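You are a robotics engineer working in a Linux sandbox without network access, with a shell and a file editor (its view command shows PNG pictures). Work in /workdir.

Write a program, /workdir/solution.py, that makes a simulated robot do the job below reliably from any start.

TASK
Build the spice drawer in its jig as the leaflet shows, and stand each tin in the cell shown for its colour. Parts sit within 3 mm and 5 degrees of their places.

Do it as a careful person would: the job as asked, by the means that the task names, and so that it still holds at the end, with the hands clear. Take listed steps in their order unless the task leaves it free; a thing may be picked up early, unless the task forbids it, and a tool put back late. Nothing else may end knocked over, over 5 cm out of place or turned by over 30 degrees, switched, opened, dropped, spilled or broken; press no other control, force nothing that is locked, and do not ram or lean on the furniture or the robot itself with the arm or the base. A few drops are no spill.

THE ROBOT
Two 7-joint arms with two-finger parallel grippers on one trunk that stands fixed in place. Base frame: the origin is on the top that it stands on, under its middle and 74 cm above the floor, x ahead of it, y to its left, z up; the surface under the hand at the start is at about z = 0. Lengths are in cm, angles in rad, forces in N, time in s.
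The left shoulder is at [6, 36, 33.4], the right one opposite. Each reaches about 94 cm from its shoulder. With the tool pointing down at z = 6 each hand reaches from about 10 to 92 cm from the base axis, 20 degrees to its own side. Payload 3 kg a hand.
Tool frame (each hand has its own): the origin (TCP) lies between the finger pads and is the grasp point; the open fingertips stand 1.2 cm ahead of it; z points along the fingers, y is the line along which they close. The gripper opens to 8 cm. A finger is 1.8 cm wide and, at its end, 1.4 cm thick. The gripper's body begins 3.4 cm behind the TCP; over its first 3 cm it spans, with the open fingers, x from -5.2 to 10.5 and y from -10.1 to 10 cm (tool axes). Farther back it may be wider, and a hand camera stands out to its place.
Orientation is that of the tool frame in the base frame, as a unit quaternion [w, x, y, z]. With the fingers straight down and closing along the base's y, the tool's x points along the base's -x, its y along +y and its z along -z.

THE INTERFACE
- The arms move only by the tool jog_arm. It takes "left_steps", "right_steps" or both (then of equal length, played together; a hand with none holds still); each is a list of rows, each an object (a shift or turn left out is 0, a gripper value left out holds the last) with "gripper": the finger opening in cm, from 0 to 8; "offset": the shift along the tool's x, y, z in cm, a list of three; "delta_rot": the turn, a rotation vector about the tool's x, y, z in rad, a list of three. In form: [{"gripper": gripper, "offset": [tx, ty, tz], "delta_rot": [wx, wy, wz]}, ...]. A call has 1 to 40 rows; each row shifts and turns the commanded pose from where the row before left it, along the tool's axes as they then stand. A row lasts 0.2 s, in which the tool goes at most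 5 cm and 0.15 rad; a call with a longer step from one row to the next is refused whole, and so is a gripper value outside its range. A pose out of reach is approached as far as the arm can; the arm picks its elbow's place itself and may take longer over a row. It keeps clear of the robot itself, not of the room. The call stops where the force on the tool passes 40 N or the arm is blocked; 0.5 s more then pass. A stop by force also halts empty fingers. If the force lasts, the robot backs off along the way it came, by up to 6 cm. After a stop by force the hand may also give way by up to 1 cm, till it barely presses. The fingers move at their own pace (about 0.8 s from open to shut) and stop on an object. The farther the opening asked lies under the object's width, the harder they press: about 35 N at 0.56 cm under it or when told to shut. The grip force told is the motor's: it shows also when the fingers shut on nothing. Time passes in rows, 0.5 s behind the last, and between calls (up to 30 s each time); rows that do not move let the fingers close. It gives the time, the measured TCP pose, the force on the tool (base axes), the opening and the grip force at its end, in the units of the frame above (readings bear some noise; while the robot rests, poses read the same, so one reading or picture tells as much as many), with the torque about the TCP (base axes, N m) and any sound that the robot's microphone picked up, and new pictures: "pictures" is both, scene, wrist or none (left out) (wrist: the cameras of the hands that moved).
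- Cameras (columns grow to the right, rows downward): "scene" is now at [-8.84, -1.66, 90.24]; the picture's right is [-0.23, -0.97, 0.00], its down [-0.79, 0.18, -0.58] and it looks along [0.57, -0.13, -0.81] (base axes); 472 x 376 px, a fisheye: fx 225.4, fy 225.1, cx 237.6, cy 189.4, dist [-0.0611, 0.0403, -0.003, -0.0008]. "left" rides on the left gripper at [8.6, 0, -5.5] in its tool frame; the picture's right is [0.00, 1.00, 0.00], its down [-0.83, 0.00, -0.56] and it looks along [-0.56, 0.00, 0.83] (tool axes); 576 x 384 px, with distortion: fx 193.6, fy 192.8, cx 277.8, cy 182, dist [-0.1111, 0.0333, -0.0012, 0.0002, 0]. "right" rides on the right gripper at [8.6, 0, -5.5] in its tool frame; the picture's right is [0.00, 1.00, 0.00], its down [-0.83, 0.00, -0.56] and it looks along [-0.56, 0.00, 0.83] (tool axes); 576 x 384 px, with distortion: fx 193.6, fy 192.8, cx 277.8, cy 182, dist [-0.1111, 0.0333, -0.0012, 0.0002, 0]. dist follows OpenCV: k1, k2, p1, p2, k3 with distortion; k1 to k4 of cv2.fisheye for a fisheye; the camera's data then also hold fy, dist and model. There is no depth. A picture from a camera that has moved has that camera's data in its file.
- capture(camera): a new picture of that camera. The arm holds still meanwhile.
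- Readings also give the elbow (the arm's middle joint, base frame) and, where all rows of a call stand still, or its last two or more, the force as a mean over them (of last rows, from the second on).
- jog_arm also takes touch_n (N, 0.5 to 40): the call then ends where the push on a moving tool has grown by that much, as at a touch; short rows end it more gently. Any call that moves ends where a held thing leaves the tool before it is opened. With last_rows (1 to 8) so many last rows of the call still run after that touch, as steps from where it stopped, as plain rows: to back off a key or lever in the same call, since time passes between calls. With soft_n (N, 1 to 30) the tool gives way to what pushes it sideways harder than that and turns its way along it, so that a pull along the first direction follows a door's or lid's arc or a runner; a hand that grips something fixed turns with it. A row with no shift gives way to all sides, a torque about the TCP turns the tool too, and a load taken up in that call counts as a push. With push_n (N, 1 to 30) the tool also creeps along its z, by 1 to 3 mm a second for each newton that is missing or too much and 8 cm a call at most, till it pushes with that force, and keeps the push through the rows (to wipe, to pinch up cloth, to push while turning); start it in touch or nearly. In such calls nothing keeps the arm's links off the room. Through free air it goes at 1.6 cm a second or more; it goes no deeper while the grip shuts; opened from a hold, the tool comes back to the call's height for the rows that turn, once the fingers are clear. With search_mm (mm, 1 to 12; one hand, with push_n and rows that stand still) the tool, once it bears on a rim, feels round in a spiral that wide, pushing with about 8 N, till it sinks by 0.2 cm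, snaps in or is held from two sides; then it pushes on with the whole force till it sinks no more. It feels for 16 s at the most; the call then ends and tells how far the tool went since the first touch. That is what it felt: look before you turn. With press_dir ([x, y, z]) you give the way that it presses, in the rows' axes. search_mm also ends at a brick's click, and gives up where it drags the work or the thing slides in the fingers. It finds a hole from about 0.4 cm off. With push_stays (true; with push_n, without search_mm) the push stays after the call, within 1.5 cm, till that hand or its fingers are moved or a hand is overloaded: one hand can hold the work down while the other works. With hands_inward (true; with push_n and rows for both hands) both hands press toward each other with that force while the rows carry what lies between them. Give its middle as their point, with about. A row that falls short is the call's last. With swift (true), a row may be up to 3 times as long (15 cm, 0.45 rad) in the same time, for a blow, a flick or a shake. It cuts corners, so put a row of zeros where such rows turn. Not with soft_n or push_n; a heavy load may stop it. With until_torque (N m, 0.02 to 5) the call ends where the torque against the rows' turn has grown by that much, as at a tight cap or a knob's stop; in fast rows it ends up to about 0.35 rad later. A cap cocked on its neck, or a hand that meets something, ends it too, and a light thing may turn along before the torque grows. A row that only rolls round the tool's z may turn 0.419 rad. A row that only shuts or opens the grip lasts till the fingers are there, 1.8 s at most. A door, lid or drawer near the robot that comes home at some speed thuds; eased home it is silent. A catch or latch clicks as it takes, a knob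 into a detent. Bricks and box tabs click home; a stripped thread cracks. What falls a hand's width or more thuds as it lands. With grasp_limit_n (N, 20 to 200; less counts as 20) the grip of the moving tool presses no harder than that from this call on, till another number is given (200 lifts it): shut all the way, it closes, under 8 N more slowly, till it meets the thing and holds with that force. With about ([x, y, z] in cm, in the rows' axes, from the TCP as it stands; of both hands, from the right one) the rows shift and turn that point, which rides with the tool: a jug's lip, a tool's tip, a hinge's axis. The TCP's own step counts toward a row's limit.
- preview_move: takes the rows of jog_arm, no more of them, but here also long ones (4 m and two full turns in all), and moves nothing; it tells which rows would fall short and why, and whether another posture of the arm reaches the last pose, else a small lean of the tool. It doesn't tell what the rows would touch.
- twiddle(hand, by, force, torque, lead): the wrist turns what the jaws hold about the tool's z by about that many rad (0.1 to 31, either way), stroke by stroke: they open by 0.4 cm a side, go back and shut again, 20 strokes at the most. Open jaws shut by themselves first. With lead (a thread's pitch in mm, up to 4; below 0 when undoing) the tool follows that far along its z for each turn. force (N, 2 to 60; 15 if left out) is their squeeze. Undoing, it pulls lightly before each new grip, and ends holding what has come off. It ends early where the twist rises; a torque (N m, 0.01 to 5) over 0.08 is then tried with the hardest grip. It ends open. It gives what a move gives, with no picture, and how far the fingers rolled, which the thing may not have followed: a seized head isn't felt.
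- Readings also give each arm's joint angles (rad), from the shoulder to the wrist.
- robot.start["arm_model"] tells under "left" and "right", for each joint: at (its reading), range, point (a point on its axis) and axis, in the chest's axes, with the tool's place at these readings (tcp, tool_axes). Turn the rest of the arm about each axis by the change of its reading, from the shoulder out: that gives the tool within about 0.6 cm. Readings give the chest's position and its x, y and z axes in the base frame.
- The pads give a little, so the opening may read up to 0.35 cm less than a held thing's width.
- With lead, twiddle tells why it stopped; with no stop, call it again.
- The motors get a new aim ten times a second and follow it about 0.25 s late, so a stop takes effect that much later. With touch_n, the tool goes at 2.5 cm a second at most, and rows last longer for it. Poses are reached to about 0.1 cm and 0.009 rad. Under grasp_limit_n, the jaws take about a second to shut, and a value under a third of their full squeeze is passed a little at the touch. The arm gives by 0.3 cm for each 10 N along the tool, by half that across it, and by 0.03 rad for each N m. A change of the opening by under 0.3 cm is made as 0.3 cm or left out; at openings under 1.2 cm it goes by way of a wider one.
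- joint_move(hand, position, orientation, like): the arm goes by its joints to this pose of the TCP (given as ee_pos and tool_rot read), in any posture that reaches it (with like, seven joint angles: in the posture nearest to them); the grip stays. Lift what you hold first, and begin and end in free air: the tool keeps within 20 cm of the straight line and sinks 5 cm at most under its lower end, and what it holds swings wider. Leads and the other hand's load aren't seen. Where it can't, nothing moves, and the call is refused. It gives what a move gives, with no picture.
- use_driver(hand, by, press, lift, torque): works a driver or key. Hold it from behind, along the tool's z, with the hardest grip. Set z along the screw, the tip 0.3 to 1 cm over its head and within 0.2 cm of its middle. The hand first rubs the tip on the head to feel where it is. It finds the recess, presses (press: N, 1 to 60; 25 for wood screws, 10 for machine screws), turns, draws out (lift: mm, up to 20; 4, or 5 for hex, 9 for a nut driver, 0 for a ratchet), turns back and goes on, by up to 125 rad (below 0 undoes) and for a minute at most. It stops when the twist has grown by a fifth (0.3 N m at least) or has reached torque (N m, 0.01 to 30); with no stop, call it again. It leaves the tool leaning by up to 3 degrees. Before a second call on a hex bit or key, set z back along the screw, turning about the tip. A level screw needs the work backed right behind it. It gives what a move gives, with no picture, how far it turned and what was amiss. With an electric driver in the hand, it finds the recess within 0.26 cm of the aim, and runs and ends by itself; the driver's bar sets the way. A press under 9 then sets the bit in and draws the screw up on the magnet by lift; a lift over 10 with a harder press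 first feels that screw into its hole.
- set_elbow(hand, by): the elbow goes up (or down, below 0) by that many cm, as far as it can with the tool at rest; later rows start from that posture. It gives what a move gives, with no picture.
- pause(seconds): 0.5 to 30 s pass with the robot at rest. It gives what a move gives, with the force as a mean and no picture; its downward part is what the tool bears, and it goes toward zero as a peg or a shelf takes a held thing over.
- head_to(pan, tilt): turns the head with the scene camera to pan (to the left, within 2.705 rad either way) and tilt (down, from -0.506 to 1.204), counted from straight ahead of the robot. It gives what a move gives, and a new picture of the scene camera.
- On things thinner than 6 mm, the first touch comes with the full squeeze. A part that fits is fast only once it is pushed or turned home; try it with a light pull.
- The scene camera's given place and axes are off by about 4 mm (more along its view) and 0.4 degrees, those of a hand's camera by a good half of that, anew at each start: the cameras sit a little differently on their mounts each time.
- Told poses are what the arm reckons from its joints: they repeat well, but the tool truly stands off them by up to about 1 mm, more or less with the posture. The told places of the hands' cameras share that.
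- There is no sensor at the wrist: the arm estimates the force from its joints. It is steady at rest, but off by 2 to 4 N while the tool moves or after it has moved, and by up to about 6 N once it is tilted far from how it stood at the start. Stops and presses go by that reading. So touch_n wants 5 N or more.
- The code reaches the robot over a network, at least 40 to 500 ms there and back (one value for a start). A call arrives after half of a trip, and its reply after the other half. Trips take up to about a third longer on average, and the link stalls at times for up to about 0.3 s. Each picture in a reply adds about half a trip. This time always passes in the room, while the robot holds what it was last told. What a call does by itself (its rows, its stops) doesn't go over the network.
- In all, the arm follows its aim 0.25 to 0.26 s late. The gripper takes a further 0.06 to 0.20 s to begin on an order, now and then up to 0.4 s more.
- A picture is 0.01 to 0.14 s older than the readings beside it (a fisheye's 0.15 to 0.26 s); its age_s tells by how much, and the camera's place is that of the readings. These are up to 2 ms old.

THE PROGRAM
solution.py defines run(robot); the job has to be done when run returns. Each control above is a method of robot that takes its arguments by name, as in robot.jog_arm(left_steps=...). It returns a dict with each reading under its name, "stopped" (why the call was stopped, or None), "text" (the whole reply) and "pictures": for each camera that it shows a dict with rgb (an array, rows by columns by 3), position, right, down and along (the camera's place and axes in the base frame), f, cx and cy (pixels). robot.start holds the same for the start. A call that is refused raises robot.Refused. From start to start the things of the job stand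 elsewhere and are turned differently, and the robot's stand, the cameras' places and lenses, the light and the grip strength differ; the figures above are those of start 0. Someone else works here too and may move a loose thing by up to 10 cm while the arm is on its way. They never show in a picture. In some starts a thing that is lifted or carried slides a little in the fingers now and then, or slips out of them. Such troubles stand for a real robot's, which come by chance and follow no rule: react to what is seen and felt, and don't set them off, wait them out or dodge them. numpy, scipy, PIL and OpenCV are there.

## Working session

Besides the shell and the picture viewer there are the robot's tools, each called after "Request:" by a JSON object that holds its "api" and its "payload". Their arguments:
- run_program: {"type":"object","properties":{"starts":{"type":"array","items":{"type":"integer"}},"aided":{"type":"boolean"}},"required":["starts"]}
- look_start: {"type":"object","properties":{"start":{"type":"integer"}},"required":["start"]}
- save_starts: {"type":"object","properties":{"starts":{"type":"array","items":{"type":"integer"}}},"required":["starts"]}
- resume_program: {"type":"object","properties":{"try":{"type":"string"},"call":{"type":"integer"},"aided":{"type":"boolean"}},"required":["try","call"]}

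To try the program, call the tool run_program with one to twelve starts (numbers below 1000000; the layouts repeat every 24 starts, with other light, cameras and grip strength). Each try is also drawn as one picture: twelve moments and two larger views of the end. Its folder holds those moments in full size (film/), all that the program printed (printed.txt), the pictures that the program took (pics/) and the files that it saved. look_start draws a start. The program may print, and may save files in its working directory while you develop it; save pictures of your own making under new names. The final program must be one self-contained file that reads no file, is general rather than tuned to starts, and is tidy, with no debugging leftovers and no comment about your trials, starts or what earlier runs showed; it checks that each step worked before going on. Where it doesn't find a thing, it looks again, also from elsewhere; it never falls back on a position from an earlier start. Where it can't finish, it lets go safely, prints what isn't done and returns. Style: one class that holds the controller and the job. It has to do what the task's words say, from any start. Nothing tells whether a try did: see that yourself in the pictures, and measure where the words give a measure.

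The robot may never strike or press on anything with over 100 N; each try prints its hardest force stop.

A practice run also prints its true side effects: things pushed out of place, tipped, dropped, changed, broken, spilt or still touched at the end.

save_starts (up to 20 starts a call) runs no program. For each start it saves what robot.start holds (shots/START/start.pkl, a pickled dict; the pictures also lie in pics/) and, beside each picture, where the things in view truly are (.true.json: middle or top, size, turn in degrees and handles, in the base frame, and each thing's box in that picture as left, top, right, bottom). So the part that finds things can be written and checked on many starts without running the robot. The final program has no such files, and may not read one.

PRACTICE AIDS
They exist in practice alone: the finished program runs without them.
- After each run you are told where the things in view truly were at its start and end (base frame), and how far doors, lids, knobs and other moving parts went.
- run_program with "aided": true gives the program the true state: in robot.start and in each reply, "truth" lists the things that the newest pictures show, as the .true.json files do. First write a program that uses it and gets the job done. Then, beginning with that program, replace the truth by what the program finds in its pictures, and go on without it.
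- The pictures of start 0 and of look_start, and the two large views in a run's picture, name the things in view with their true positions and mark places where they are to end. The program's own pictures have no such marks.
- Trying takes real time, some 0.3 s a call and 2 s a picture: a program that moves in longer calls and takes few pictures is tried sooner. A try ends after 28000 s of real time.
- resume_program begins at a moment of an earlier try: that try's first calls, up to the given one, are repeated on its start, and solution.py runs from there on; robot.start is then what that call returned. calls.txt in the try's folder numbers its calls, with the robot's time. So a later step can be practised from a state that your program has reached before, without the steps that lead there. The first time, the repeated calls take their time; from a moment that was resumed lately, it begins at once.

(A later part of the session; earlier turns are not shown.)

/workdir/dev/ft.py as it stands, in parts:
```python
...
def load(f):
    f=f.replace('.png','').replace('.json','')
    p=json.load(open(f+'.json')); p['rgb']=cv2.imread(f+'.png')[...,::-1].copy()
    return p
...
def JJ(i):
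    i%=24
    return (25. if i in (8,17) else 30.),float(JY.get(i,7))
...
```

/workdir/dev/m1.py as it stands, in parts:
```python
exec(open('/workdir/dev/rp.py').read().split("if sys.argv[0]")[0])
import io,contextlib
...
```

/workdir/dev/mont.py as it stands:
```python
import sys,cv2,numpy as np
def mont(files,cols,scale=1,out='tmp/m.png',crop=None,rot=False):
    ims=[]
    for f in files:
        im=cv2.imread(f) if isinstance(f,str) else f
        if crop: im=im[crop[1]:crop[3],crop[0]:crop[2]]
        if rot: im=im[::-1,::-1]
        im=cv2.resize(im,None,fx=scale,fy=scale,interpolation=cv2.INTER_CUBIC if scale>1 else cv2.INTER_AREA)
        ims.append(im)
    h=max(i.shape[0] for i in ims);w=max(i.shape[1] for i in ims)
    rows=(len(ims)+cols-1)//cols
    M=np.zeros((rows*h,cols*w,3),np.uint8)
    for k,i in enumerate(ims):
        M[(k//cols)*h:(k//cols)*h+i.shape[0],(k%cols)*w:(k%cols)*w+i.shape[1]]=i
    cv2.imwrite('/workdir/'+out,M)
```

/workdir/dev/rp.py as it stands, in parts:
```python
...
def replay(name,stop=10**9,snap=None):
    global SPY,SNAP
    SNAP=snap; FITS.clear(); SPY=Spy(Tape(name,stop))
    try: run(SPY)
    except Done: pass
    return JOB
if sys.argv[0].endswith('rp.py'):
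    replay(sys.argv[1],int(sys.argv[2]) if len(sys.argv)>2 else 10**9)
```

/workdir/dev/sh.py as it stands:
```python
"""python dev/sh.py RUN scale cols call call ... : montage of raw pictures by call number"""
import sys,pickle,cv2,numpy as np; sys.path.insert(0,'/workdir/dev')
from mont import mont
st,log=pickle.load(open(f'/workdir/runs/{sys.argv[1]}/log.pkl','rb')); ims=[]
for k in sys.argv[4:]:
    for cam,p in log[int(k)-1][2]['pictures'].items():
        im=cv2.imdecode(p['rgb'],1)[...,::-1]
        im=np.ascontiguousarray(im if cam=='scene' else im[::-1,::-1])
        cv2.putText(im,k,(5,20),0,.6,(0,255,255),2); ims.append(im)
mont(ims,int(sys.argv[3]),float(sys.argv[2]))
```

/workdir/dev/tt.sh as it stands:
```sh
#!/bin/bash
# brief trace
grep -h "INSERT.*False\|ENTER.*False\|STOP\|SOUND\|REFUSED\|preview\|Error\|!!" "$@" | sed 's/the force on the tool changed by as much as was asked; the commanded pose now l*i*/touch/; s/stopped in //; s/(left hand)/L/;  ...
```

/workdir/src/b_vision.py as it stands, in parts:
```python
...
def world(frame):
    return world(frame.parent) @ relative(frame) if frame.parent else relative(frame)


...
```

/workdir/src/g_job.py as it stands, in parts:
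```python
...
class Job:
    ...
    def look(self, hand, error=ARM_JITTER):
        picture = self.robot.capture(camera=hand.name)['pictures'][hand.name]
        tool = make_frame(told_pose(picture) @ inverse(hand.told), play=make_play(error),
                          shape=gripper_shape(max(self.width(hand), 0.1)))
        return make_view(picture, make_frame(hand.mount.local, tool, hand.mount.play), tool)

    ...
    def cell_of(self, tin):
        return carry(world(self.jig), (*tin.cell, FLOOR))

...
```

```bash
cd /workdir && sed -n 285,305p src/g_job.py; echo ------; grep -n "rear long" -A22 runs/024_start7/trace.txt | cut -c1-230; echo; dev/tt.sh runs/024_start17/trace.txt
```

```text
        if by < 0.6:
            return
        radius = polar(hand, self.grip_pose(board, along))[0]
        self.clasp(board, self.sight_racked(board, along, -0.05 * max(32 - radius, 0)))
        before = self.tool(hand)[:3, 3]
        self.slide(hand, by * lane + (0, 0, 0.1), 0.5, touch_n=15)
        self.grip(hand, board.thick + 1.4)
        board.frame.local = board.frame.local @ pose(((self.tool(hand)[:3, 3] - before) @ lane, 0, 0))
        self.slide(hand, (0, 0, 4))

    def take_board(self, board):
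        hand = self.left
        self.draw_out(board)
        self.clasp(board, self.sight_racked(board, board.grip))
        board.lane, board.taken = board.frame, self.tool(hand)
        x, _, z = carry(inverse(board.taken), world(board.frame)[:3, 3])
        board.marks = top_marks(board, self.hold(hand, board, pose((x, 0, z), (0, np.pi, 0))))
        self.to_height(hand, 12, 1.5)

    def hold(self, hand, thing, local):
        """Note a thing as held about there in the hand, and measure how it sits. Gives the view of it."""
------
37:#147 == rear long divider racked [37.65 59.61  0.56] [ 0.05  0.03 -0.01  2.55  0.   -0.37] share 0.80 T long di [37.5, 59.6, 2.4] y0.0 t0 [0.6, 4.2]
38-  #151 held 1 [ 0.03 -0.12 -0.04] mnt [ 0.1   0.01 -0.02] jig [-0.05 -0.03 -0.08  0.16  0.01 -0.12] sh 0.85 0.00 tcp [37.66 59.6   3.62]
39-  #157 held 2 [ 0.05 -0.1  -0.05] mnt [ 0.08  0.01 -0.03] jig [ 0.   -0.03 -0.05  0.14 -0.03  0.07] sh 0.91 0.96 tcp [41.2  26.79 10.28] miss [ 0.16  0.02  6.36 -0.05  0.17 -0.19]
40-  #159 held 3 [ 0.05 -0.1  -0.07] mnt [ 0.08  0.01 -0.03] jig [ 0.01 -0.03 -0.05  0.16 -0.03  0.08] sh 0.91 0.96 tcp [41.23 27.02  9.51] miss [-0.02  0.03  5.59 -0.02  0.15 -0.19]
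41-     #161 slip True [-0.15  0.    0.  ] tcp [41.19 26.95  8.43] 
42:  #161 ENTER rear long divider 6.0 [0 0] True [-0.2, -3.7, 3.9]
43-  #162 STOP stopped in row 14 (left hand): the force on the tool changed by as much as was asked; the commanded pose now l [41.22, 26.92, 6.37] [1.0, 0.3, 1.2]
44:  #162 INSERT rear long divider (0, 0) True
45-  #167 STOP stopped in row 4 (left hand): the force on the tool changed by as much as was asked; the commanded pose now li [41.29, 26.81, 8.31] [0.1, 0.0, 3.3]
46-  #168 STOP stopped in row 5 (left hand): the force on the tool changed by as much as was asked; the commanded pose now li [41.33, 26.82, 8.31] [0.0, -0.4, 3.9]
47:#169 TROUBLE the rear long divider does not sit in its place
48-Traceback (most recent call last):
49-  File "solution.py", line 1334, in run
50-    try: globals().get('script', Job.run)(job)
51-         ~~~~~~~~~~~~~~~~~~~~~~~~~~~~~~~~^^^^^
52-  File "solution.py", line 1357, in script
53-    try: job.mount_board(board)
54-         ~~~~~~~~~~~~~~~^^^^^^^
55-  File "solution.py", line 1112, in mount_board
56-    self.press_home(board)
57-    ~~~~~~~~~~~~~~~^^^^^^^
58-  File "solution.py", line 1299, in g
59-    r = f(*a, **k)
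60-  File "solution.py", line 1105, in press_home
61-    raise RuntimeError(f'the {board.name} does not sit in its place')
62:RuntimeError: the rear long divider does not sit in its place

  #87 STOP row 15 L: the force on the tool passed its limit at 40 N (the readings are from after the [33.71, 12.3, 7.2] [0.4, 0.0, 0.6]
  #126 STOP row 15 L: touch [33.67, -18.4, 7.17] [-0.3, 1.3, 1.6]
  #165 STOP row 15 L: touch [42.82, -3.24, 7.19] [1.1, 0.1, 1.6]
  #200 STOP row 15 L: touch [36.55, -3.25, 5.6] [0.7, -0.3, 3.0]
  #230 STOP row 14 L: touch [30.35, -3.28, 6.23] [1.7, -2.6, 0.8]
  #235 STOP row 15 L: touch [30.47, -3.11, 5.61] [-0.1, 1.3, 1.6]
  #264 STOP row 15 L: touch [37.94, -12.07, 5.59] [0.5, -0.3, 1.1]
  #288 STOP row 10 L: touch [37.89, -5.99, 5.38] [1.2, 0.7, 2.5]
  #288 ENTER short divider 2 2.6 [0 0] False [1.2, 0.7, 2.5]
  #288 INSERT short divider 2 (0, 0) False
  #299 STOP row 15 L: touch [42.76, -3.04, 7.19] [0.2, 1.6, 2.1]
  #305 STOP row 15 L: touch [36.44, -2.99, 5.59] [1.0, 0.3, 1.5]
  #311 STOP row 14 L: touch [30.45, -2.86, 5.58] [0.6, -0.5, 0.5]
  #340 STOP row 15 L: touch [37.93, -6.07, 5.59] [2.0, -0.8, 0.9]
  #379 STOP row 15 L: touch [37.95, -0.12, 5.6] [-0.4, 0.0, 0.9]
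  #418 STOP row 15 L: touch [37.88, 5.84, 5.68] [0.2, -1.0, 1.6]
  #420 preview row 21: the arm would meet the robot's body; short by 0.9 cm and 0.0 r
  #421 preview row 21: the arm would meet the robot's body; short by 5.1 cm and 0.0 r
  #422 preview row 21: the arm would meet the robot's body; short by 1.0 cm and 0.0 r
  #423 preview row 22: the arm would meet the robot's body; short by 5.1 cm and 0.0 r
  #424 preview row 22: the arm would meet the robot's body; short by 0.8 cm and 0.0 r
  #425 preview row 23: the arm would meet the robot's body; short by 5.1 cm and 0.0 r
  #426 preview row 23: the arm would meet the robot's body; short by 0.8 cm and 0.0 r
  #427 preview row 23: the arm would meet the robot's body; short by 5.1 cm and 0.0 r
  #428 preview row 24: the arm would meet the robot's body; short by 1.8 cm and 0.0 r
  #429 preview row 24: the arm would meet the robot's body; short by 5.1 cm and 0.0 r
  #430 preview row 25: the arm would meet the robot's body; short by 2.9 cm and 0.0 r
  #431 preview row 21: joint 3, 7 at its end (1 is at the shoulder); short by 3.0 cm 
  #434 preview row 30: joint 2, 4 at its end (1 is at the shoulder); short by 1.8 cm 
  #435 preview row 32: joint 2, 4 at its end (1 is at the shoulder); short by 1.8 cm 
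  #436 preview row 30: joint 2, 4 at its end (1 is at the shoulder); short by 1.8 cm 
  #437 preview row 32: joint 2, 4 at its end (1 is at the shoulder); short by 1.8 cm 
  #438 preview row 29: joint 2, 4 at its end (1 is at the shoulder); short by 1.9 cm 
  #439 preview row 31: joint 2, 4 at its end (1 is at the shoulder); short by 1.8 cm 
  #440 preview row 36: joint 2, 4 at its end (1 is at the shoulder); short by 1.2 cm 
  #441 preview row 25: joint 2, 4 at its end (1 is at the shoulder); short by 1.2 cm 
  #442 preview row 36: joint 2, 4 at its end (1 is at the shoulder); short by 1.2 cm 
  #443 preview row 25: joint 2, 4 at its end (1 is at the shoulder); short by 1.2 cm 
  #444 preview row 36: joint 2, 4 at its end (1 is at the shoulder); short by 1.2 cm 
  #445 preview row 25: joint 2, 4 at its end (1 is at the shoulder); short by 1.2 cm 
  #446 preview row 32: the arm would meet the other arm; short by 1.8 cm and 0.0 rad;
  #447 preview row 19: the arm would meet the other arm; short by 4.9 cm and 0.0 rad;
  #448 preview row 39: the arm would meet the robot's body; short by 0.9 cm and 0.0 r
  #457 preview row 6: the arm would meet the other arm; short by 1.1 cm and 0.0 rad; 
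  #458 preview row 6: the arm would meet the other arm; short by 1.1 cm and 0.0 rad; 
  #459 preview row 6: the arm would meet the other arm; short by 1.1 cm and 0.0 rad; 
  #460 preview row 6: the arm would meet the other arm; short by 1.1 cm and 0.0 rad; 
  #466 STOP row 9 L: touch [39.38, 8.97, 7.59] [0.8, -1.6, 0.7]
  #497 STOP row 9 R: touch [39.22, 2.96, 7.69] [-1.0, 2.1, 1.9]
  #513 STOP row 9 R: touch [39.36, -3.09, 7.69] [-0.9, 0.6, 2.2]
  #529 STOP row 8 R: touch [39.1, -9.02, 7.72] [-2.8, 7.4, -0.4]
  #545 STOP row 9 R: touch [39.15, -15.06, 7.41] [-2.0, 4.4, 0.7]
  #561 STOP row 9 R: touch [33.3, 8.99, 7.4] [-1.3, 3.6, -0.4]
  #577 STOP row 8 R: touch [33.23, 3.01, 7.5] [-0.8, 2.9, 1.1]
  #596 STOP row 9 L: touch [33.32, -3.04, 7.58] [0.3, -0.8, 0.0]
  #601 STOP row 1 L: the force on the tool passed its limit at 40 N (the readings are from after the  [33.7, -3.23, 8.83] [-1.0, -0.2, 0.8]
  #608 STOP row 9 L: touch [33.37, -3.19, 9.15] [0.9, 0.1, 0.0]
  #626 STOP row 9 R: touch [33.34, -8.98, 7.46] [1.0, 2.2, 0.5]
  #642 STOP row 9 R: touch [33.29, -15.12, 7.68] [-0.8, -0.1, 1.2]
```

```bash
cd /workdir && ls runs/024_start7; grep -n "TROUBLE" runs/024_start*/trace.txt; grep -n "cell 6" -A16 runs/024_start1/trace.txt | cut -c1-220
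```

```text
calls.txt
film
film.png
log.pkl
pics
printed.txt
solution.py
trace.txt
runs/024_start1/trace.txt:136:#449 TROUBLE the tin for cell 6 does not stand in its cell
runs/024_start15/trace.txt:149:#499 TROUBLE the tin for cell 10 is not where it stood
runs/024_start2/trace.txt:112:#351 TROUBLE the tin for cell 1 is not where it stood
runs/024_start29/trace.txt:28:#122 TROUBLE the back has slipped out of the fingers
runs/024_start7/trace.txt:47:#169 TROUBLE the rear long divider does not sit in its place
runs/024_start8/trace.txt:371:#693 TROUBLE the tin for cell 5 cannot be carried anywhere
runs/024_start9/trace.txt:110:#353 TROUBLE the tin for cell 2 is not where it stood
130:#429 PLAN tin for cell 6 [ 33.01 -36.33] right [27.02 -0.01  6.81  0.01 -0.3 ] strain 0.15 1
131-  #430 tin True right [ 32.92 -36.33   0.  ] score 0.67 inJ  T juniper [33.1, -36.3, 3.5] y-25.0 t0 [0.0, 6.9]
132-  #436 over [38.31 19.03  0.77] [63.82  1.04 14.16  0.53 -0.29]
133-  #440 STOP stopped in row 9 (right hand): the force on the tool changed by as much as was asked; the commanded pose now l [38.26, 19.02, 7.74] [-0.2, -1.9, -0.2]
134-  #443 tin True right [38.24 18.57  0.8 ] score 0.55 inJ [-0.02 -0.44] T juniper [38.2, 19.1, 4.3] y61.0 t0 [0.8, 7.7]
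135-  #449 tin False right [38.26 19.17  0.82] score 0.51 inJ [-0.02  0.16] T juniper [38.3, 19.5, 4.3] y61.0 t0 [0.8, 7.7]
136:#449 TROUBLE the tin for cell 6 does not stand in its cell
137-#471 PLAN tin for cell 7 [ 40.04 -19.58] left [65.17 -1.02  6.6  -0.55  0.  ] strain 0.00 1
138-  #472 tin True left [ 40.25 -19.58  -0.01] score 0.77 inJ  T salt ti [40.1, -19.5, 3.5] y-18.0 t0 [0.0, 6.9]
139-  #477 over [38.29 13.01  0.8 ] [39.58 -0.62 14.01 -0.43 -0.  ]
140-  #481 STOP stopped in row 9 (left hand): the force on the tool changed by as much as was asked; the commanded pose now li [38.39, 13.14, 7.4] [0.5, 0.2, 0.1]
141-  #484 tin True left [38.38 13.18  0.89] score 0.68 inJ [0.01 0.05] T salt ti [38.4, 13.1, 4.3] y12.0 t0 [0.8, 7.7]
142-#489 PLAN tin for cell 8 [ 40.87 -30.96] right [35.25  0.14  6.6   0.55  0.  ] strain 0.00 1
143-  #490 tin True right [ 40.81 -31.04  -0.03] score 0.55 inJ  T drawer  [39.7, -8.3, 3.4] y0.0 t180 [0.8, 6.0]
144-  #495 over [38.37  7.13  0.85] [53.99  0.93 14.12  0.47  0.  ]
145-  #499 STOP stopped in row 10 (right hand): the force on the tool changed by as much as was asked; the commanded pose now  [38.32, 7.06, 7.38] [0.2, 0.5, -0.4]
146-  #502 tin True right [38.31  7.03  0.81] score 0.47 inJ [ 0.01 -0.03] T long di [41.3, 7.1, 2.6] y-90.0 t0 [0.8, 4.4]
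147-#505 PLAN tin for cell 9 [ 50.62 -30.44] right [44.98  0.12  6.6   0.57  0.  ] strain 0.00 1
148-  #506 tin True right [ 50.63 -30.48  -0.03] score 0.68 inJ  T drawer  [39.7, -8.3, 3.4] y0.0 t180 [0.8, 6.0]
149-  #511 over [38.29  1.06  0.81] [49.22  0.86 13.7   0.54 -0.01]
150-  #515 STOP stopped in row 10 (right hand): the force on the tool changed by as much as was asked; the commanded pose now  [38.29, 1.19, 7.5] [0.5, 0.1, -0.5]
151-  #518 tin True right [38.23  1.12  0.8 ] score 0.61 inJ [-0.04  0.01] T short d [40.8, 4.1, 2.6] y-1.0 t0 [0.8, 4.4]
152-#524 PLAN tin for cell 10 [ 21.69 -33.94] left [71.67 -1.35  6.89  1.52 -0.55] strain 0.59 1
```

```bash
cd /workdir && python dev/sh.py 024_start1 1.3 2 443 449 && cp tmp/m.png tmp/a.png; python dev/sh.py 024_start7 1.3 2 151 157 159 161 && cp tmp/m.png tmp/b.png; sed -n 1,30p runs/024_start17/trace.txt | cut -c1-200;  grep -n "#59[0-9]\|#60[0-9]\|#61[0-9]" runs/024_start17/trace.txt | cut -c1-220; cat dev/ft.py
```

```text
#55 survey jig [25.   -3.17] 0.0013 page [48.75 -3.29] L [ 0.15  0.03 -0.22  0.05 -0.18  0.3 ] R [ 0.08  0.06 -0.   -0.54  0.23  0.52] 
   tins [  0.4 -11.3] [ 22.8 -46.8] [ 11.3 -21.1] [ 22.6 -28.6] [ 36.5 -28.9] [ 52.  -39.9] [ 40.2 -41. ] [12.6  9.2] [ 51.2 -31.7] [ 29.2 -36.8]
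#59 == left side racked [32.23 18.37  0.59] [-0.04  0.03 -0.01  0.47  0.   -0.03] share 0.97 T drawer  [32.1, 18.5, 3.2] y0.0 t0 [0.6, 5.8]
  #63 held 1 [0.04 0.02 0.02] mnt [ 0.16 -0.01  0.  ] jig [0. 0. 0. 0. 0. 0.] sh 0.88 0.00 tcp [31.24 18.38  5.22]
  #67 held 1 [ 0.05 -0.   -0.02] mnt [ 0.15 -0.01 -0.02] jig [ 0.12  0.13 -0.03  0.12 -0.06  0.34] sh 0.87 0.99 tcp [33.89 12.06 14.03] miss [ 0.26 -0.23  8.55 -0.04  0.23  0.04]
  #69 held 2 [ 0.04  0.01 -0.04] mnt [ 0.15 -0.01 -0.01] jig [ 0.11  0.13 -0.    0.25 -0.03  0.27] sh 0.88 0.92 tcp [33.89 12.42 13.28] miss [ 0.26  0.12  7.77 -0.13  0.14  0.16]
  #71 held 3 [ 0.05 -0.   -0.06] mnt [ 0.15 -0.01 -0.  ] jig [ 0.09  0.12  0.01  0.34 -0.02  0.11] sh 0.87 0.99 tcp [33.85 12.26 13.14] miss [ 0.2  -0.02  7.64 -0.25  0.14  0.27]
  #73 ENTER left side 8.2 [0.25 0.  ] True [0.8, 0.9, 0.3]
  #75 held 1 [ 0.05 -0.    0.02] mnt [ 0.14 -0.01 -0.  ] jig [ 0.1   0.11  0.01  0.22  0.04 -0.03] sh 0.91 0.90 tcp [33.84 12.3   8.76] miss [ 0.19  0.05  3.25 -0.1   0.12  0.49]
  #77 held 2 [ 0.04  0.02 -0.02] mnt [ 0.15 -0.01  0.  ] jig [0.1  0.11 0.02 0.33 0.1  0.1 ] sh 0.90 0.93 tcp [33.71 12.21  8.76] miss [ 0.04 -0.04  3.22  0.41 -0.17 -0.6 ]
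  #79 held 3 [ 0.04  0.02 -0.02] mnt [ 0.15 -0.02  0.  ] jig [0.11 0.11 0.02 0.4  0.13 0.2 ] sh 0.89 0.88 tcp [33.63 12.27  8.79] miss [-0.04  0.01  3.26 -0.36  0.06  0.25]
  #81 ENTER left side 3.7 [-0.02  0.  ] True [1.7, 0.7, 0.1]
  #82 INSERT left side (0, 0) True
  #87 STOP stopped in row 15 (left hand): the force on the tool passed its limit at 40 N (the readings are from after the [33.71, 12.3, 7.2] [0.4, 0.0, 0.6]
  #88 seated left side T drawer  [34.5, 12.3, 3.4] y0.0 t0 [0.8, 6.0] t 164.9
#92 == right side racked [32.16 22.13  0.71] [ 0.03 -0.04 -0.01 -0.78  0.   -0.3 ] share 0.93 T drawer  [32.1, 22.2, 3.2] y0.0 t180 [0.6, 5.8]
#102 == right side racked [35.1  22.08  0.68] [-0.06 -0.04 -0.03 -0.84  0.   -0.22] share 0.93 T drawer  [35.1, 22.1, 3.2] y0.0 t180 [0.6, 5.8]
  #106 held 1 [ 0.07 -0.08 -0.  ] mnt [ 0.12  0.   -0.01] jig [0.11 0.11 0.02 0.4  0.13 0.2 ] sh 0.93 0.00 tcp [34.05 22.09  5.27]
  #110 held 1 [ 0.05 -0.07  0.  ] mnt [ 0.12 -0.   -0.  ] jig [-0.04  0.12  0.03 -0.05  0.01  0.42] sh 0.96 0.73 tcp [ 33.85 -18.38  14.12] miss [ 0.33 -0.08  8.59  0.01 -0.   -0.07]
  #112 held 2 [ 0.05 -0.08  0.01] mnt [ 0.12 -0.    0.  ] jig [-0.07  0.12  0.04 -0.12 -0.01  0.63] sh 0.96 0.99 tcp [ 33.75 -18.29  13.24] miss [ 0.24 -0.04  7.7   0.1   0.01 -0.3 ]
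  #114 ENTER right side 8.2 [0.25 0.  ] True [0.2, 0.0, 1.0]
  #116 held 1 [ 0.05 -0.06  0.01] mnt [ 0.14  0.01 -0.01] jig [-0.03  0.14 -0.02  0.11 -0.05  0.46] sh 0.97 0.95 tcp [ 33.8  -18.27   8.78] miss [ 0.25  0.02  3.3  -0.13  0.1   0.06]
  #118 held 2 [ 0.05 -0.06  0.02] mnt [ 0.14  0.01 -0.02] jig [-0.03  0.13 -0.03  0.19 -0.12  0.41] sh 0.96 0.97 tcp [ 33.5  -18.29   8.78] miss [-0.01  0.01  3.36 -0.2   0.19 -0.06]
  #120 ENTER right side 3.7 [-0.02  0.  ] True [1.0, -0.5, -0.4]
  #121 INSERT right side (0, 0) True
  #126 STOP stopped in row 15 (left hand): the force on the tool changed by as much as was asked; the commanded pose now l [33.67, -18.4, 7.17] [-0.3, 1.3, 1.6]
  #127 seated right side T drawer  [34.5, -18.3, 3.4] y0.0 t180 [0.8, 6.0] t 222.2
#131 == back racked [32.61 25.89  0.62] [ 0.    0.03 -0.01  0.37  0.   -0.3 ] share 0.99 T drawer  [32.5, 25.9, 3.2] y0.0 t0 [0.6, 5.8]
#141 == back racked [35.61 25.89  0.61] [ 0.    0.01 -0.03  0.81  0.   -0.3 ] share 0.99 T drawer  [35.5, 25.9, 3.2] y0.0 t0 [0.6, 5.8]
  #145 held 1 [0.04 0.02 0.02] mnt [ 0.14 -0.01  0.  ] jig [-0.03  0.13 -0.03  0.19 -0.12  0.41] sh 0.86 0.00 tcp [35.57 25.83  5.23]
196:  #592 over [33.24 -3.07  0.71] [47.66 -0.96 14.07 -0.43 -0.3 ]
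197:  #596 STOP stopped in row 9 (left hand): the force on the tool changed by as much as was asked; the commanded pose now li [33.32, -3.04, 7.58] [0.3, -0.8, 0.0]
198:  #599 tin True left [33.64 -2.98  0.84] score 0.55 inJ [0.25 0.12] T long di [36.2, -3.0, 2.6] y-90.0 t0 [0.8, 4.4]
199:  #601 STOP stopped in row 1 (left hand): the force on the tool passed its limit at 40 N (the readings are from after the  [33.7, -3.23, 8.83] [-1.0, -0.2, 0.8]
200:  #605 tin True left [33.67 -2.93  0.84] score 0.49 inJ [0.25 0.14] T long di [36.4, -3.0, 2.6] y-90.0 t0 [0.8, 4.4]
201:  #608 STOP stopped in row 9 (left hand): the force on the tool changed by as much as was asked; the commanded pose now li [33.37, -3.19, 9.15] [0.9, 0.1, 0.0]
202:  #611 tin True left [33.39 -2.82  0.84] score 0.50 inJ [-0.03  0.19] T long di [30.4, -2.8, 2.6] y-90.0 t0 [0.8, 4.4]
203:#616 PLAN tin for cell 9 [ 51.16 -31.71] right [45.37  0.09  6.6   0.43  0.  ] strain 0.00 1
204:  #617 tin True right [ 51.13 -31.66  -0.02] score 0.67 inJ  T mace ti [39.2, -14.9, 4.3] y137.0 t0 [0.8, 7.7]
import sys,glob,json,os,pickle,time; sys.path.insert(0,'/workdir/dev')
for _f in sorted(glob.glob('/workdir/src/[a-z]_*.py')): exec(compile(open(_f).read(),_f,'exec'))
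from mont import mont
np.set_printoptions(precision=3,suppress=True,linewidth=170)
def load(f):
    f=f.replace('.png','').replace('.json','')
    p=json.load(open(f+'.json')); p['rgb']=cv2.imread(f+'.png')[...,::-1].copy()
    return p
def start(i): return pickle.load(open(f'/workdir/shots/{i}/start.pkl','rb'))
def told_mount(d,h):
    T=pose(d[h+'_ee_pos']); T[:3,:3]=Rotation.from_matrix(np.array(d['arm_model'][h]['tool_axes']).T).as_matrix()
    return inverse(T)@told_pose(d['pictures'][h])
def handview(f,M,mp,w,sig=(.05,.05,.05,.0015,.0015,.0015)):
    p=load(f); tool=make_frame(told_pose(p)@inverse(M),play=make_play(sig),shape=gripper_shape(w))
    v=make_view(p,make_frame(M,tool,mp),tool); v.name=f
    return v
def sceneview(f):
    p=load(f) if isinstance(f,str) else f
    return make_view(p,make_frame(told_pose(p),play=make_play((.4,.4,.5,.005,.005,.005))))
def overlay(v,s=2,reach=3,rot=True):
    im=cv2.resize(np.clip(v.rgb,0,255).astype(np.uint8)[...,::-1],None,fx=s,fy=s,interpolation=cv2.INTER_CUBIC)
    for b,(P,A,L) in zip(v.bodies,visible_edges(v) if v.bodies else []):
        if not len(P): continue
        T=world(b); px,n=edge_normals(v,carry(T,P),A@T[:3,:3].T); o,t=snap(v,px,n,reach)
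        for a,nn,oo,tt in zip(px,n,o,t):
            c=(0,255,0) if abs(oo)<1.2 and tt>.15 else (0,0,255) if tt>.15 else (255,0,0)
            f=lambda q:tuple(int(round(x*16)) for x in (q+.5)*s-.5)
            cv2.circle(im,f(a),18,c,-1,cv2.LINE_AA,4)
            if tt>.15: cv2.line(im,f(a),f(a+nn*oo),(0,255,255),1,cv2.LINE_AA,4)
    return im[::-1,::-1].copy() if rot and not v.fisheye else im
def edge_table(views,shape,reach=4,minn=8):
    D={}
    for v in views:
        for b,(P,A,L) in zip(v.bodies,visible_edges(v)):
            if b.shape is not shape or not len(P): continue
            T=world(b); W=carry(T,P); px,n=edge_normals(v,W,A@T[:3,:3].T); o,t=snap(v,px,n,reach)
            rate=((project(v,W+0.001*np.eye(3)[:,None])-px)*n).sum(-1).T/0.001@T[:3,:3]
            for k in range(len(P)):
                if t[k]>.2: D.setdefault(L[k],[]).append(np.r_[rate[k],o[k],t[k]])
    for l,r in sorted(D.items()):
        r=np.array(r)
        if len(r)<minn: continue
        x=np.zeros(3)
        for _ in range(8):
            w=r[:,4]/(1+((r[:,3]-r[:,:3]@x)/.7)**2); H=r[:,:3].T@(r[:,:3]*w[:,None])+np.eye(3)*60; x=np.linalg.solve(H,r[:,:3].T@(w*r[:,3]))
        P=shape.points[shape.lines==l]
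        print('xyz'[shape.axes[shape.lines==l][0].argmax()],np.round(P.mean(0),2),len(r),'shift',np.round(x,2),'sd',np.round(np.sqrt(np.diag(np.linalg.inv(H))),2),'mad %.2f'%np.median(np.abs(r[:,3]-r[:,:3]@x)))
JY={6:-3,13:-3,14:-3,15:-3,16:-3,17:-3,19:-3,5:2,9:2,0:17,3:17,11:17,7:27}
def JJ(i):
    i%=24
    return (25. if i in (8,17) else 30.),float(JY.get(i,7))
RECS={int(f.split('start')[1].split('/')[0]):f for f in sorted(glob.glob('/workdir/runs/01[12]_start*/rec.pkl'))}
def rec(i):
    r=pickle.load(open(RECS[i],'rb')); mp={h:make_play((.17,.17,.17,.003,.003,.003)) for h in ('left','right')}; V=[]
    for tag,h,p,w,ql,qr in r['pics']:
        if h=='scene': v=sceneview(p)
        else:
            M=told_mount(r['start'],h); tool=make_frame(told_pose(p)@inverse(M),play=make_play((.05,.05,.05,.0015,.0015,.0015)),shape=gripper_shape(max(w,.1)))
            v=make_view(p,make_frame(M,tool,mp[h]),tool)
        v.tag=tag; v.hand=h; v.q={'left':ql,'right':qr}; V.append(v)
    return r,V,mp
def bgr(v): 
    im=v.rgb.astype(np.uint8)[...,::-1]
    return im if v.fisheye else im[::-1,::-1]
def calib(i):
    r,V,mp=rec(i); jig=make_frame(pose((*JJ(i),0)),play=make_play((1,1,0,0,0,.01)),shape=DRAWER); face=make_frame(np.eye(4),jig,shape=FACE); fx=make_frame(np.eye(4),jig,shape=FIXTURES)
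    for v in V: v.bodies=[jig,face]; v.screens+=[fx]
    W=[v for v in V if not v.fisheye]
    fit(W,[jig.play,*mp.values()]+[v.tool.play for v in W],(6,4,3,2))
    fit(V[:1],[V[0].camera.play],(4,3,2))
    return r,V,mp,jig
def plane(v,o,u,w,nu,nv):
    g=np.asarray(o,float)+np.arange(nu)[None,:,None]*np.asarray(u,float)+np.arange(nv)[:,None,None]*np.asarray(w,float)
    return sample(v.rgb,project(v,g)).astype(np.uint8)[...,::-1].copy()
```

View /workdir/tmp/a.png

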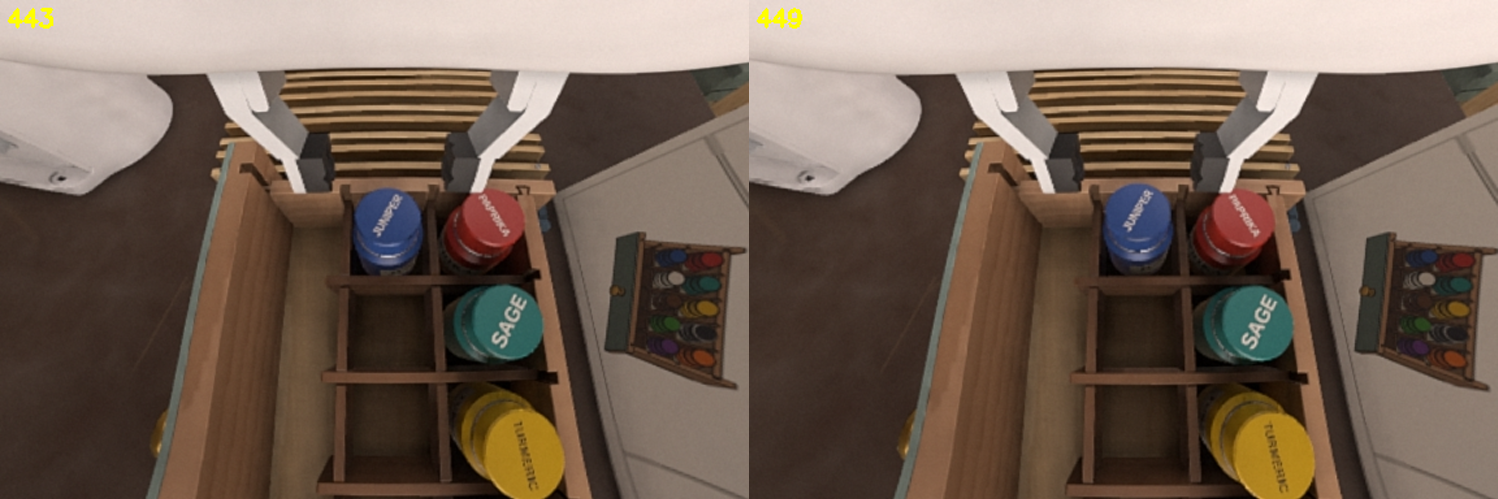

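View /workdir/tmp/b.png

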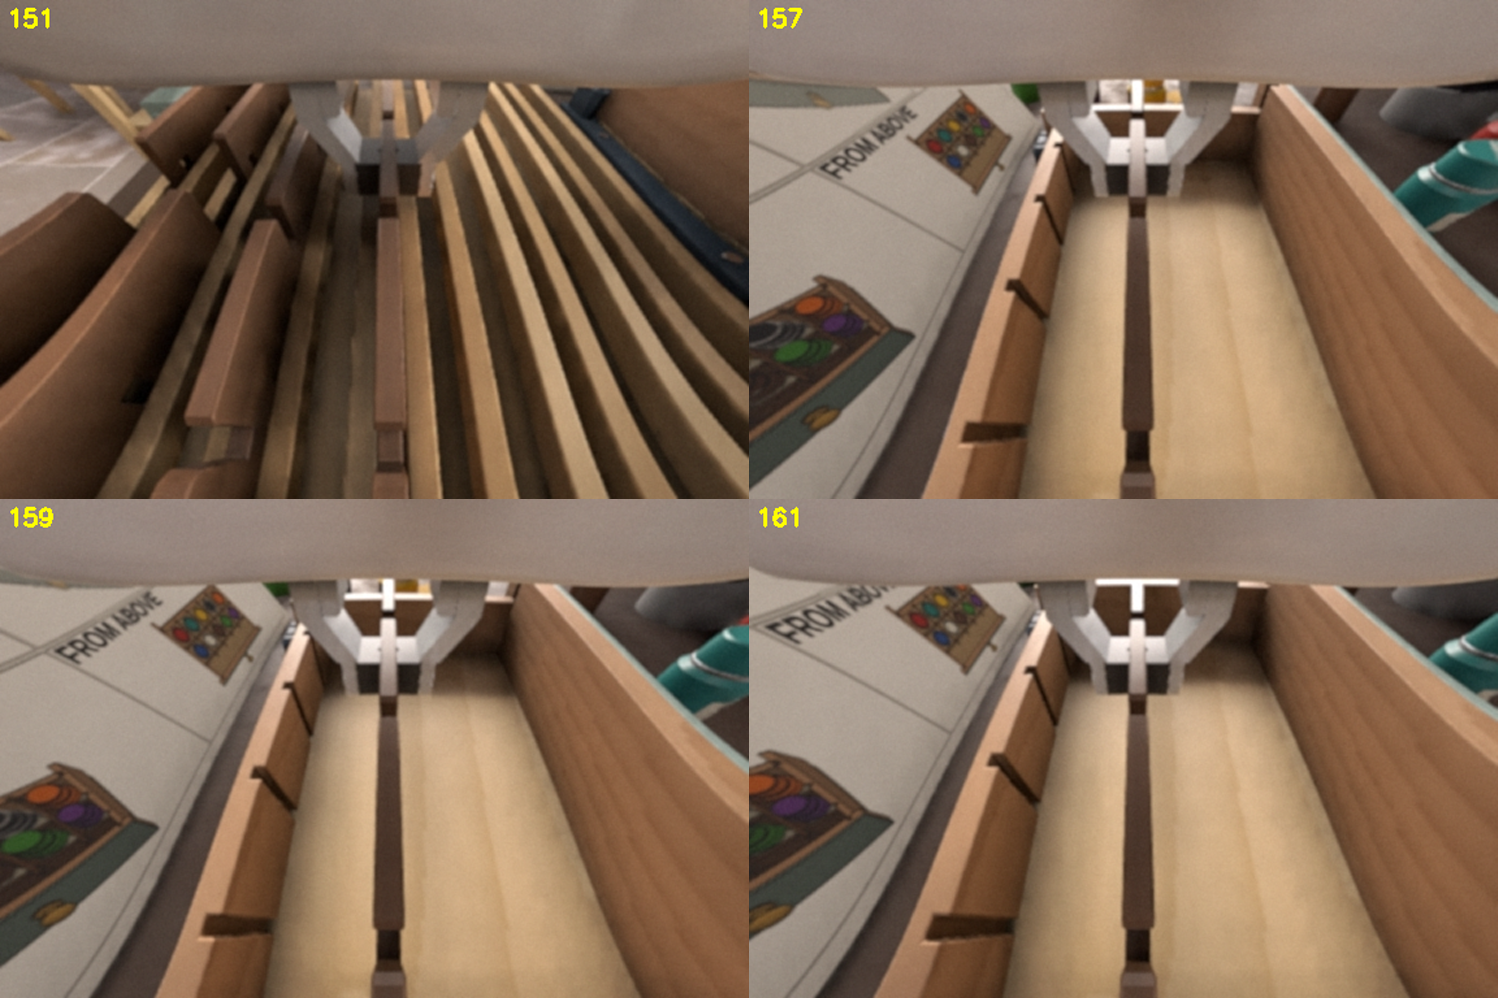

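```bash
cd /workdir && ls runs/024_start7/film; cat runs/024_start7/printed.txt | tail; python - <<'E'
import pickle
st,log=pickle.load(open('runs/024_start7/log.pkl','rb'))
for k in range(158,len(log)):
    n,kw,r=log[k]
    print(k+1,n,{a:(b if not isinstance(b,list) else (len(b),b[0])) for a,b in kw.items()})
    if isinstance(r,dict):
        print('    ',r.get('left_ee_pos'),r.get('left_tool_rot'),r.get('left_wrist_force'),r.get('left_torque'),r.get('left_width'),r.get('stopped'))
        if 'truth' in r:
            for t in r['truth']:
                if 'long' in t['name'] or 'drawer' in t['name']: print('       ',t['name'],t['centre'],t['yaw'],t['tilt'],t['foot_top_z'])
E
```

```text
00_0s.png
01_14s.png
02_35s.png
03_57s.png
04_80s.png
05_131s.png
06_147s.png
07_175s.png
08_208s.png
09_253s.png
10_303s.png
11_343s.png
END 3 0 cpu 76 RuntimeError('the rear long divider does not sit in its place')
159 capture {'camera': 'left'}
     None None None None None None
        drawer side [39.5, 42.3, 3.4] 0.0 0 [0.8, 6.0]
        drawer side [39.5, 11.7, 3.4] 0.0 180 [0.8, 6.0]
        drawer back [47.5, 27.0, 3.4] -90.0 0 [0.8, 6.0]
        long divider [41.2, 27.2, 8.3] -90.0 0 [6.4, 10.1]
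        long divider [37.5, 63.3, 2.4] 0.0 0 [0.6, 4.2]
160 jog_arm {'left_steps': (11, {'offset': [-0.0, -0.01, 0.1], 'delta_rot': [0.0, 0.0, 0.0]}), 'touch_n': 15}
     [41.19, 26.95, 8.43] [-0.003, 0.708, 0.706, 0.004] [-0.2, -3.7, 3.9] [0.5, -0.03, 0.15] 0.53 None
        drawer side [39.5, 42.4, 3.4] 0.0 1 [0.8, 6.0]
        drawer side [39.5, 11.7, 3.4] 0.0 180 [0.8, 6.0]
        drawer back [47.5, 27.0, 3.4] -90.0 0 [0.8, 6.0]
        long divider [41.2, 27.2, 7.2] -90.0 2 [4.9, 9.5]
        long divider [37.5, 63.3, 2.4] 0.0 0 [0.6, 4.2]
161 capture {'camera': 'left'}
     None None None None None None
        drawer side [39.5, 42.4, 3.4] 0.0 1 [0.8, 6.0]
        drawer side [39.5, 11.7, 3.4] 0.0 180 [0.8, 6.0]
        drawer back [47.5, 27.0, 3.4] -90.0 0 [0.8, 6.0]
        long divider [41.2, 27.2, 7.2] -90.0 2 [4.9, 9.5]
        long divider [37.5, 63.3, 2.4] 0.0 0 [0.6, 4.2]
162 jog_arm {'left_steps': (23, {'offset': [-0.0, -0.0, 0.2], 'delta_rot': [0.0, 0.0, 0.0]}), 'touch_n': 12}
     [41.22, 26.92, 6.37] [-0.003, 0.709, 0.705, 0.003] [1.0, 0.3, 1.2] [0.31, 0.13, 0.1] 0.53 stopped in row 14 (left hand): the force on the tool changed by as much as was asked; the commanded pose now lies on the row's line, as far along as the tool got
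        drawer side [39.5, 42.3, 3.4] 0.0 1 [0.8, 6.0]
        drawer side [39.5, 11.7, 3.4] 0.0 180 [0.8, 6.0]
        drawer back [47.5, 27.0, 3.4] -90.0 0 [0.8, 6.0]
        long divider [41.2, 27.3, 5.2] -90.0 10 [0.8, 9.6]
        long divider [37.5, 63.3, 2.4] 0.0 0 [0.6, 4.2]
163 jog_arm {'left_steps': (1, {'gripper': 1.7999999999999998})}
     [41.21, 27.02, 6.29] [-0.001, 0.709, 0.705, -0.001] [1.3, 1.1, 0.5] [0.05, 0.18, 0.23] 1.82 None
        drawer side [39.5, 42.3, 3.4] 0.0 0 [0.8, 6.0]
        drawer side [39.5, 11.7, 3.4] 0.0 180 [0.8, 6.0]
        drawer back [47.5, 27.0, 3.4] -90.0 0 [0.8, 6.0]
        long divider [41.2, 27.2, 5.2] -90.0 10 [0.8, 9.6]
        long divider [37.5, 63.3, 2.4] 0.0 0 [0.6, 4.2]
164 jog_arm {'left_steps': (3, {'offset': [-0.0, -0.0, -1.57], 'delta_rot': [0.0, 0.0, 0.0]})}
     [41.1, 26.95, 11.01] [0.0, 0.709, 0.705, -0.001] [0.3, 0.4, 0.5] [-0.07, 0.13, 0.0] 1.82 None
        drawer side [39.5, 42.3, 3.4] 0.0 0 [0.8, 6.0]
        drawer side [39.5, 11.7, 3.4] 0.0 180 [0.8, 6.0]
        drawer back [47.5, 27.0, 3.4] -90.0 0 [0.8, 6.0]
        long divider [41.2, 27.2, 5.2] -90.0 10 [0.8, 9.6]
        long divider [37.5, 63.3, 2.4] 0.0 0 [0.6, 4.2]
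165 jog_arm {'left_steps': (1, {'gripper': 0.0})}
     [41.2, 26.93, 11.03] [-0.001, 0.709, 0.705, -0.001] [0.7, 2.0, 0.4] [-0.28, 0.19, 0.04] 0.0 None
        drawer side [39.5, 42.3, 3.4] 0.0 0 [0.8, 6.0]
        drawer side [39.5, 11.7, 3.4] 0.0 180 [0.8, 6.0]
        drawer back [47.5, 27.0, 3.4] -90.0 0 [0.8, 6.0]
        long divider [41.2, 27.2, 5.2] -90.0 10 [0.8, 9.6]
        long divider [37.5, 63.3, 2.4] 0.0 0 [0.6, 4.2]
166 jog_arm {'left_steps': (3, {'offset': [-0.04, 0.03, 0.83], 'delta_rot': [-0.001, 0.0, -0.001]}), 'touch_n': 12}
     [41.27, 26.82, 8.55] [0.002, 0.707, 0.708, 0.002] [1.3, 0.4, -0.6] [-0.07, 0.24, 0.08] 0.0 None
        drawer side [39.5, 42.3, 3.4] 0.0 0 [0.8, 6.0]
        drawer side [39.5, 11.7, 3.4] 0.0 180 [0.8, 6.0]
        drawer back [47.5, 27.0, 3.4] -90.0 0 [0.8, 6.0]
        long divider [41.2, 27.2, 5.2] -90.0 10 [0.8, 9.6]
        long divider [37.5, 63.3, 2.4] 0.0 0 [0.6, 4.2]
167 jog_arm {'left_steps': (15, {'offset': [0.0, -0.0, 0.24], 'delta_rot': [0.0, 0.0, 0.0]}), 'touch_n': 12}
     [41.29, 26.81, 8.31] [0.001, 0.707, 0.708, 0.002] [0.1, 0.0, 3.3] [-0.04, 0.15, 0.08] 0.0 stopped in row 4 (left hand): the force on the tool changed by as much as was asked; the commanded pose now lies on the row's line, as far along as the tool got
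        drawer side [39.5, 42.3, 3.4] 0.0 0 [0.8, 6.0]
        drawer side [39.6, 11.7, 3.4] 0.0 180 [0.8, 6.0]
        drawer back [47.5, 27.0, 3.4] -90.0 0 [0.8, 6.0]
        long divider [41.3, 27.2, 5.2] -90.0 10 [0.8, 9.6]
        long divider [37.5, 63.3, 2.4] 0.0 0 [0.6, 4.2]
168 jog_arm {'left_steps': (17, {'offset': [-0.0, -0.0, 0.24], 'delta_rot': [0.0, 0.0, 0.0]}), 'touch_n': 28}
     [41.33, 26.82, 8.31] [0.001, 0.707, 0.708, 0.002] [0.0, -0.4, 3.9] [0.14, 0.18, 0.07] 0.0 stopped in row 5 (left hand): the force on the tool changed by as much as was asked; the commanded pose now lies on the row's line, as far along as the tool got
        drawer side [39.5, 42.3, 3.4] 0.0 0 [0.8, 6.0]
        drawer side [39.6, 11.7, 3.4] 0.0 180 [0.8, 6.0]
        drawer back [47.6, 27.0, 3.4] -90.0 0 [0.8, 6.0]
        long divider [41.3, 27.2, 5.2] -90.0 10 [0.8, 9.6]
        long divider [37.5, 63.3, 2.4] 0.0 0 [0.6, 4.2]
169 jog_arm {'left_steps': (2, {'offset': [0.0, 0.01, -1.34], 'delta_rot': [0.0, 0.0, 0.0]})}
     [41.31, 26.87, 10.89] [0.001, 0.707, 0.708, 0.001] [1.8, 0.7, 0.8] [0.23, 0.4, 0.06] 0.0 None
        drawer side [39.5, 42.3, 3.4] 0.0 0 [0.8, 6.0]
        drawer side [39.6, 11.7, 3.4] 0.0 180 [0.8, 6.0]
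        drawer back [47.6, 27.0, 3.4] -90.0 0 [0.8, 6.0]
        long divider [41.3, 27.2, 5.2] -90.0 10 [0.8, 9.6]
        long divider [37.5, 63.3, 2.4] 0.0 0 [0.6, 4.2]
```

View /workdir/runs/024_start7/film.png

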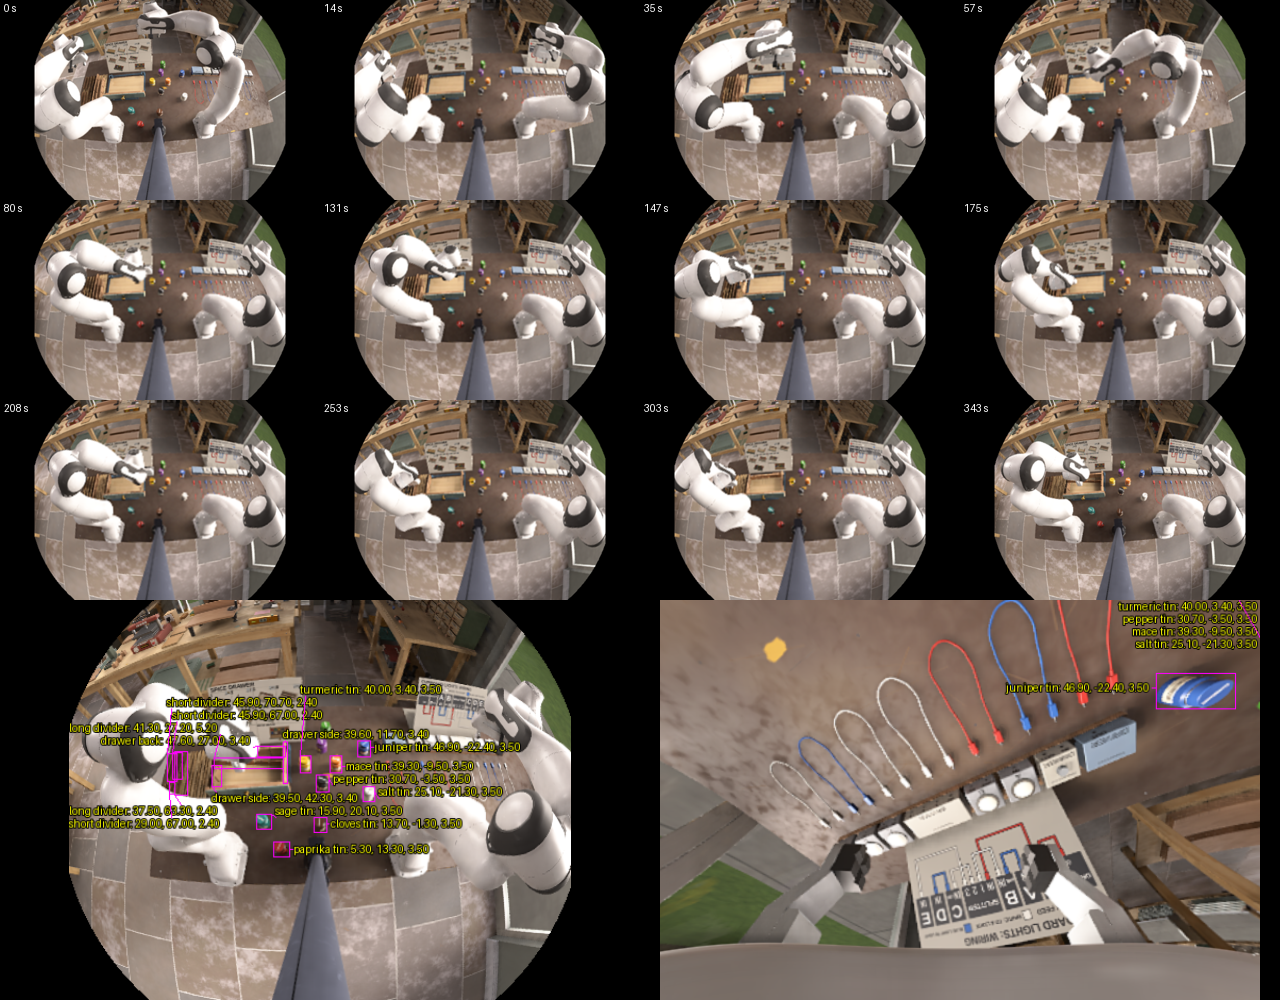

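```bash
cd /workdir && cat > dev/n1.py <<'E'
# collect tin sightings from logs: view, prior, truth
exec(open('/workdir/dev/rp.py').read().split("if sys.argv[0]")[0])
import io,contextlib,copy
S=[]
_st=Job.sight_tin
def st(self,hand,tin,reach=1.6,built=()):
    prior=world(tin.frame)[:3,3].copy(); look=self.look; got=[]
    def lk(*a,**k):
        got.append(look(*a,**k)); return got[-1]
    self.look=lk
    try: r=_st(self,hand,tin,reach,built)
    finally: del self.look
    v=got[0]; p=world(tin.frame)[:3,3]
    T=[t for t in SPY.truth or [] if 'tin' in t['name'] and np.linalg.norm(np.array(t['centre'][:2])-p[:2])<2]
    v.rgb=v.rgb.astype(np.uint8)
    S.append(copy.deepcopy(dict(run=RUN,n=SPY.n,view=v,prior=prior,est=p,truth=T[0] if T else None,cell=self.cell_of(tin) if built else None,built=list(built),ok=r,hand=hand.name,nom=np.add(JJ(int(RUN.split('start')[1])),tin.cell))))
    return r
Job.sight_tin=st
exec(open('/workdir/dev/gather.py').read())
RUN=sys.argv[1]; os.chdir('/workdir/tmp')
with contextlib.redirect_stdout(io.StringIO()): replay(RUN)
pickle.dump(S,open(f'/workdir/tmp/ts_{RUN}.pkl','wb')); print(RUN,len(S))
E
cd dev && time (for r in 17 9 15 1 2 8; do echo 024_start$r; done | xargs -P2 -n1 python n1.py)
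```

```text
024_start17 24
024_start9 22
024_start1 21
024_start15 24
024_start8 9
024_start2 21
real	8m37.509s
user	16m18.140s
sys	0m32.399s
```

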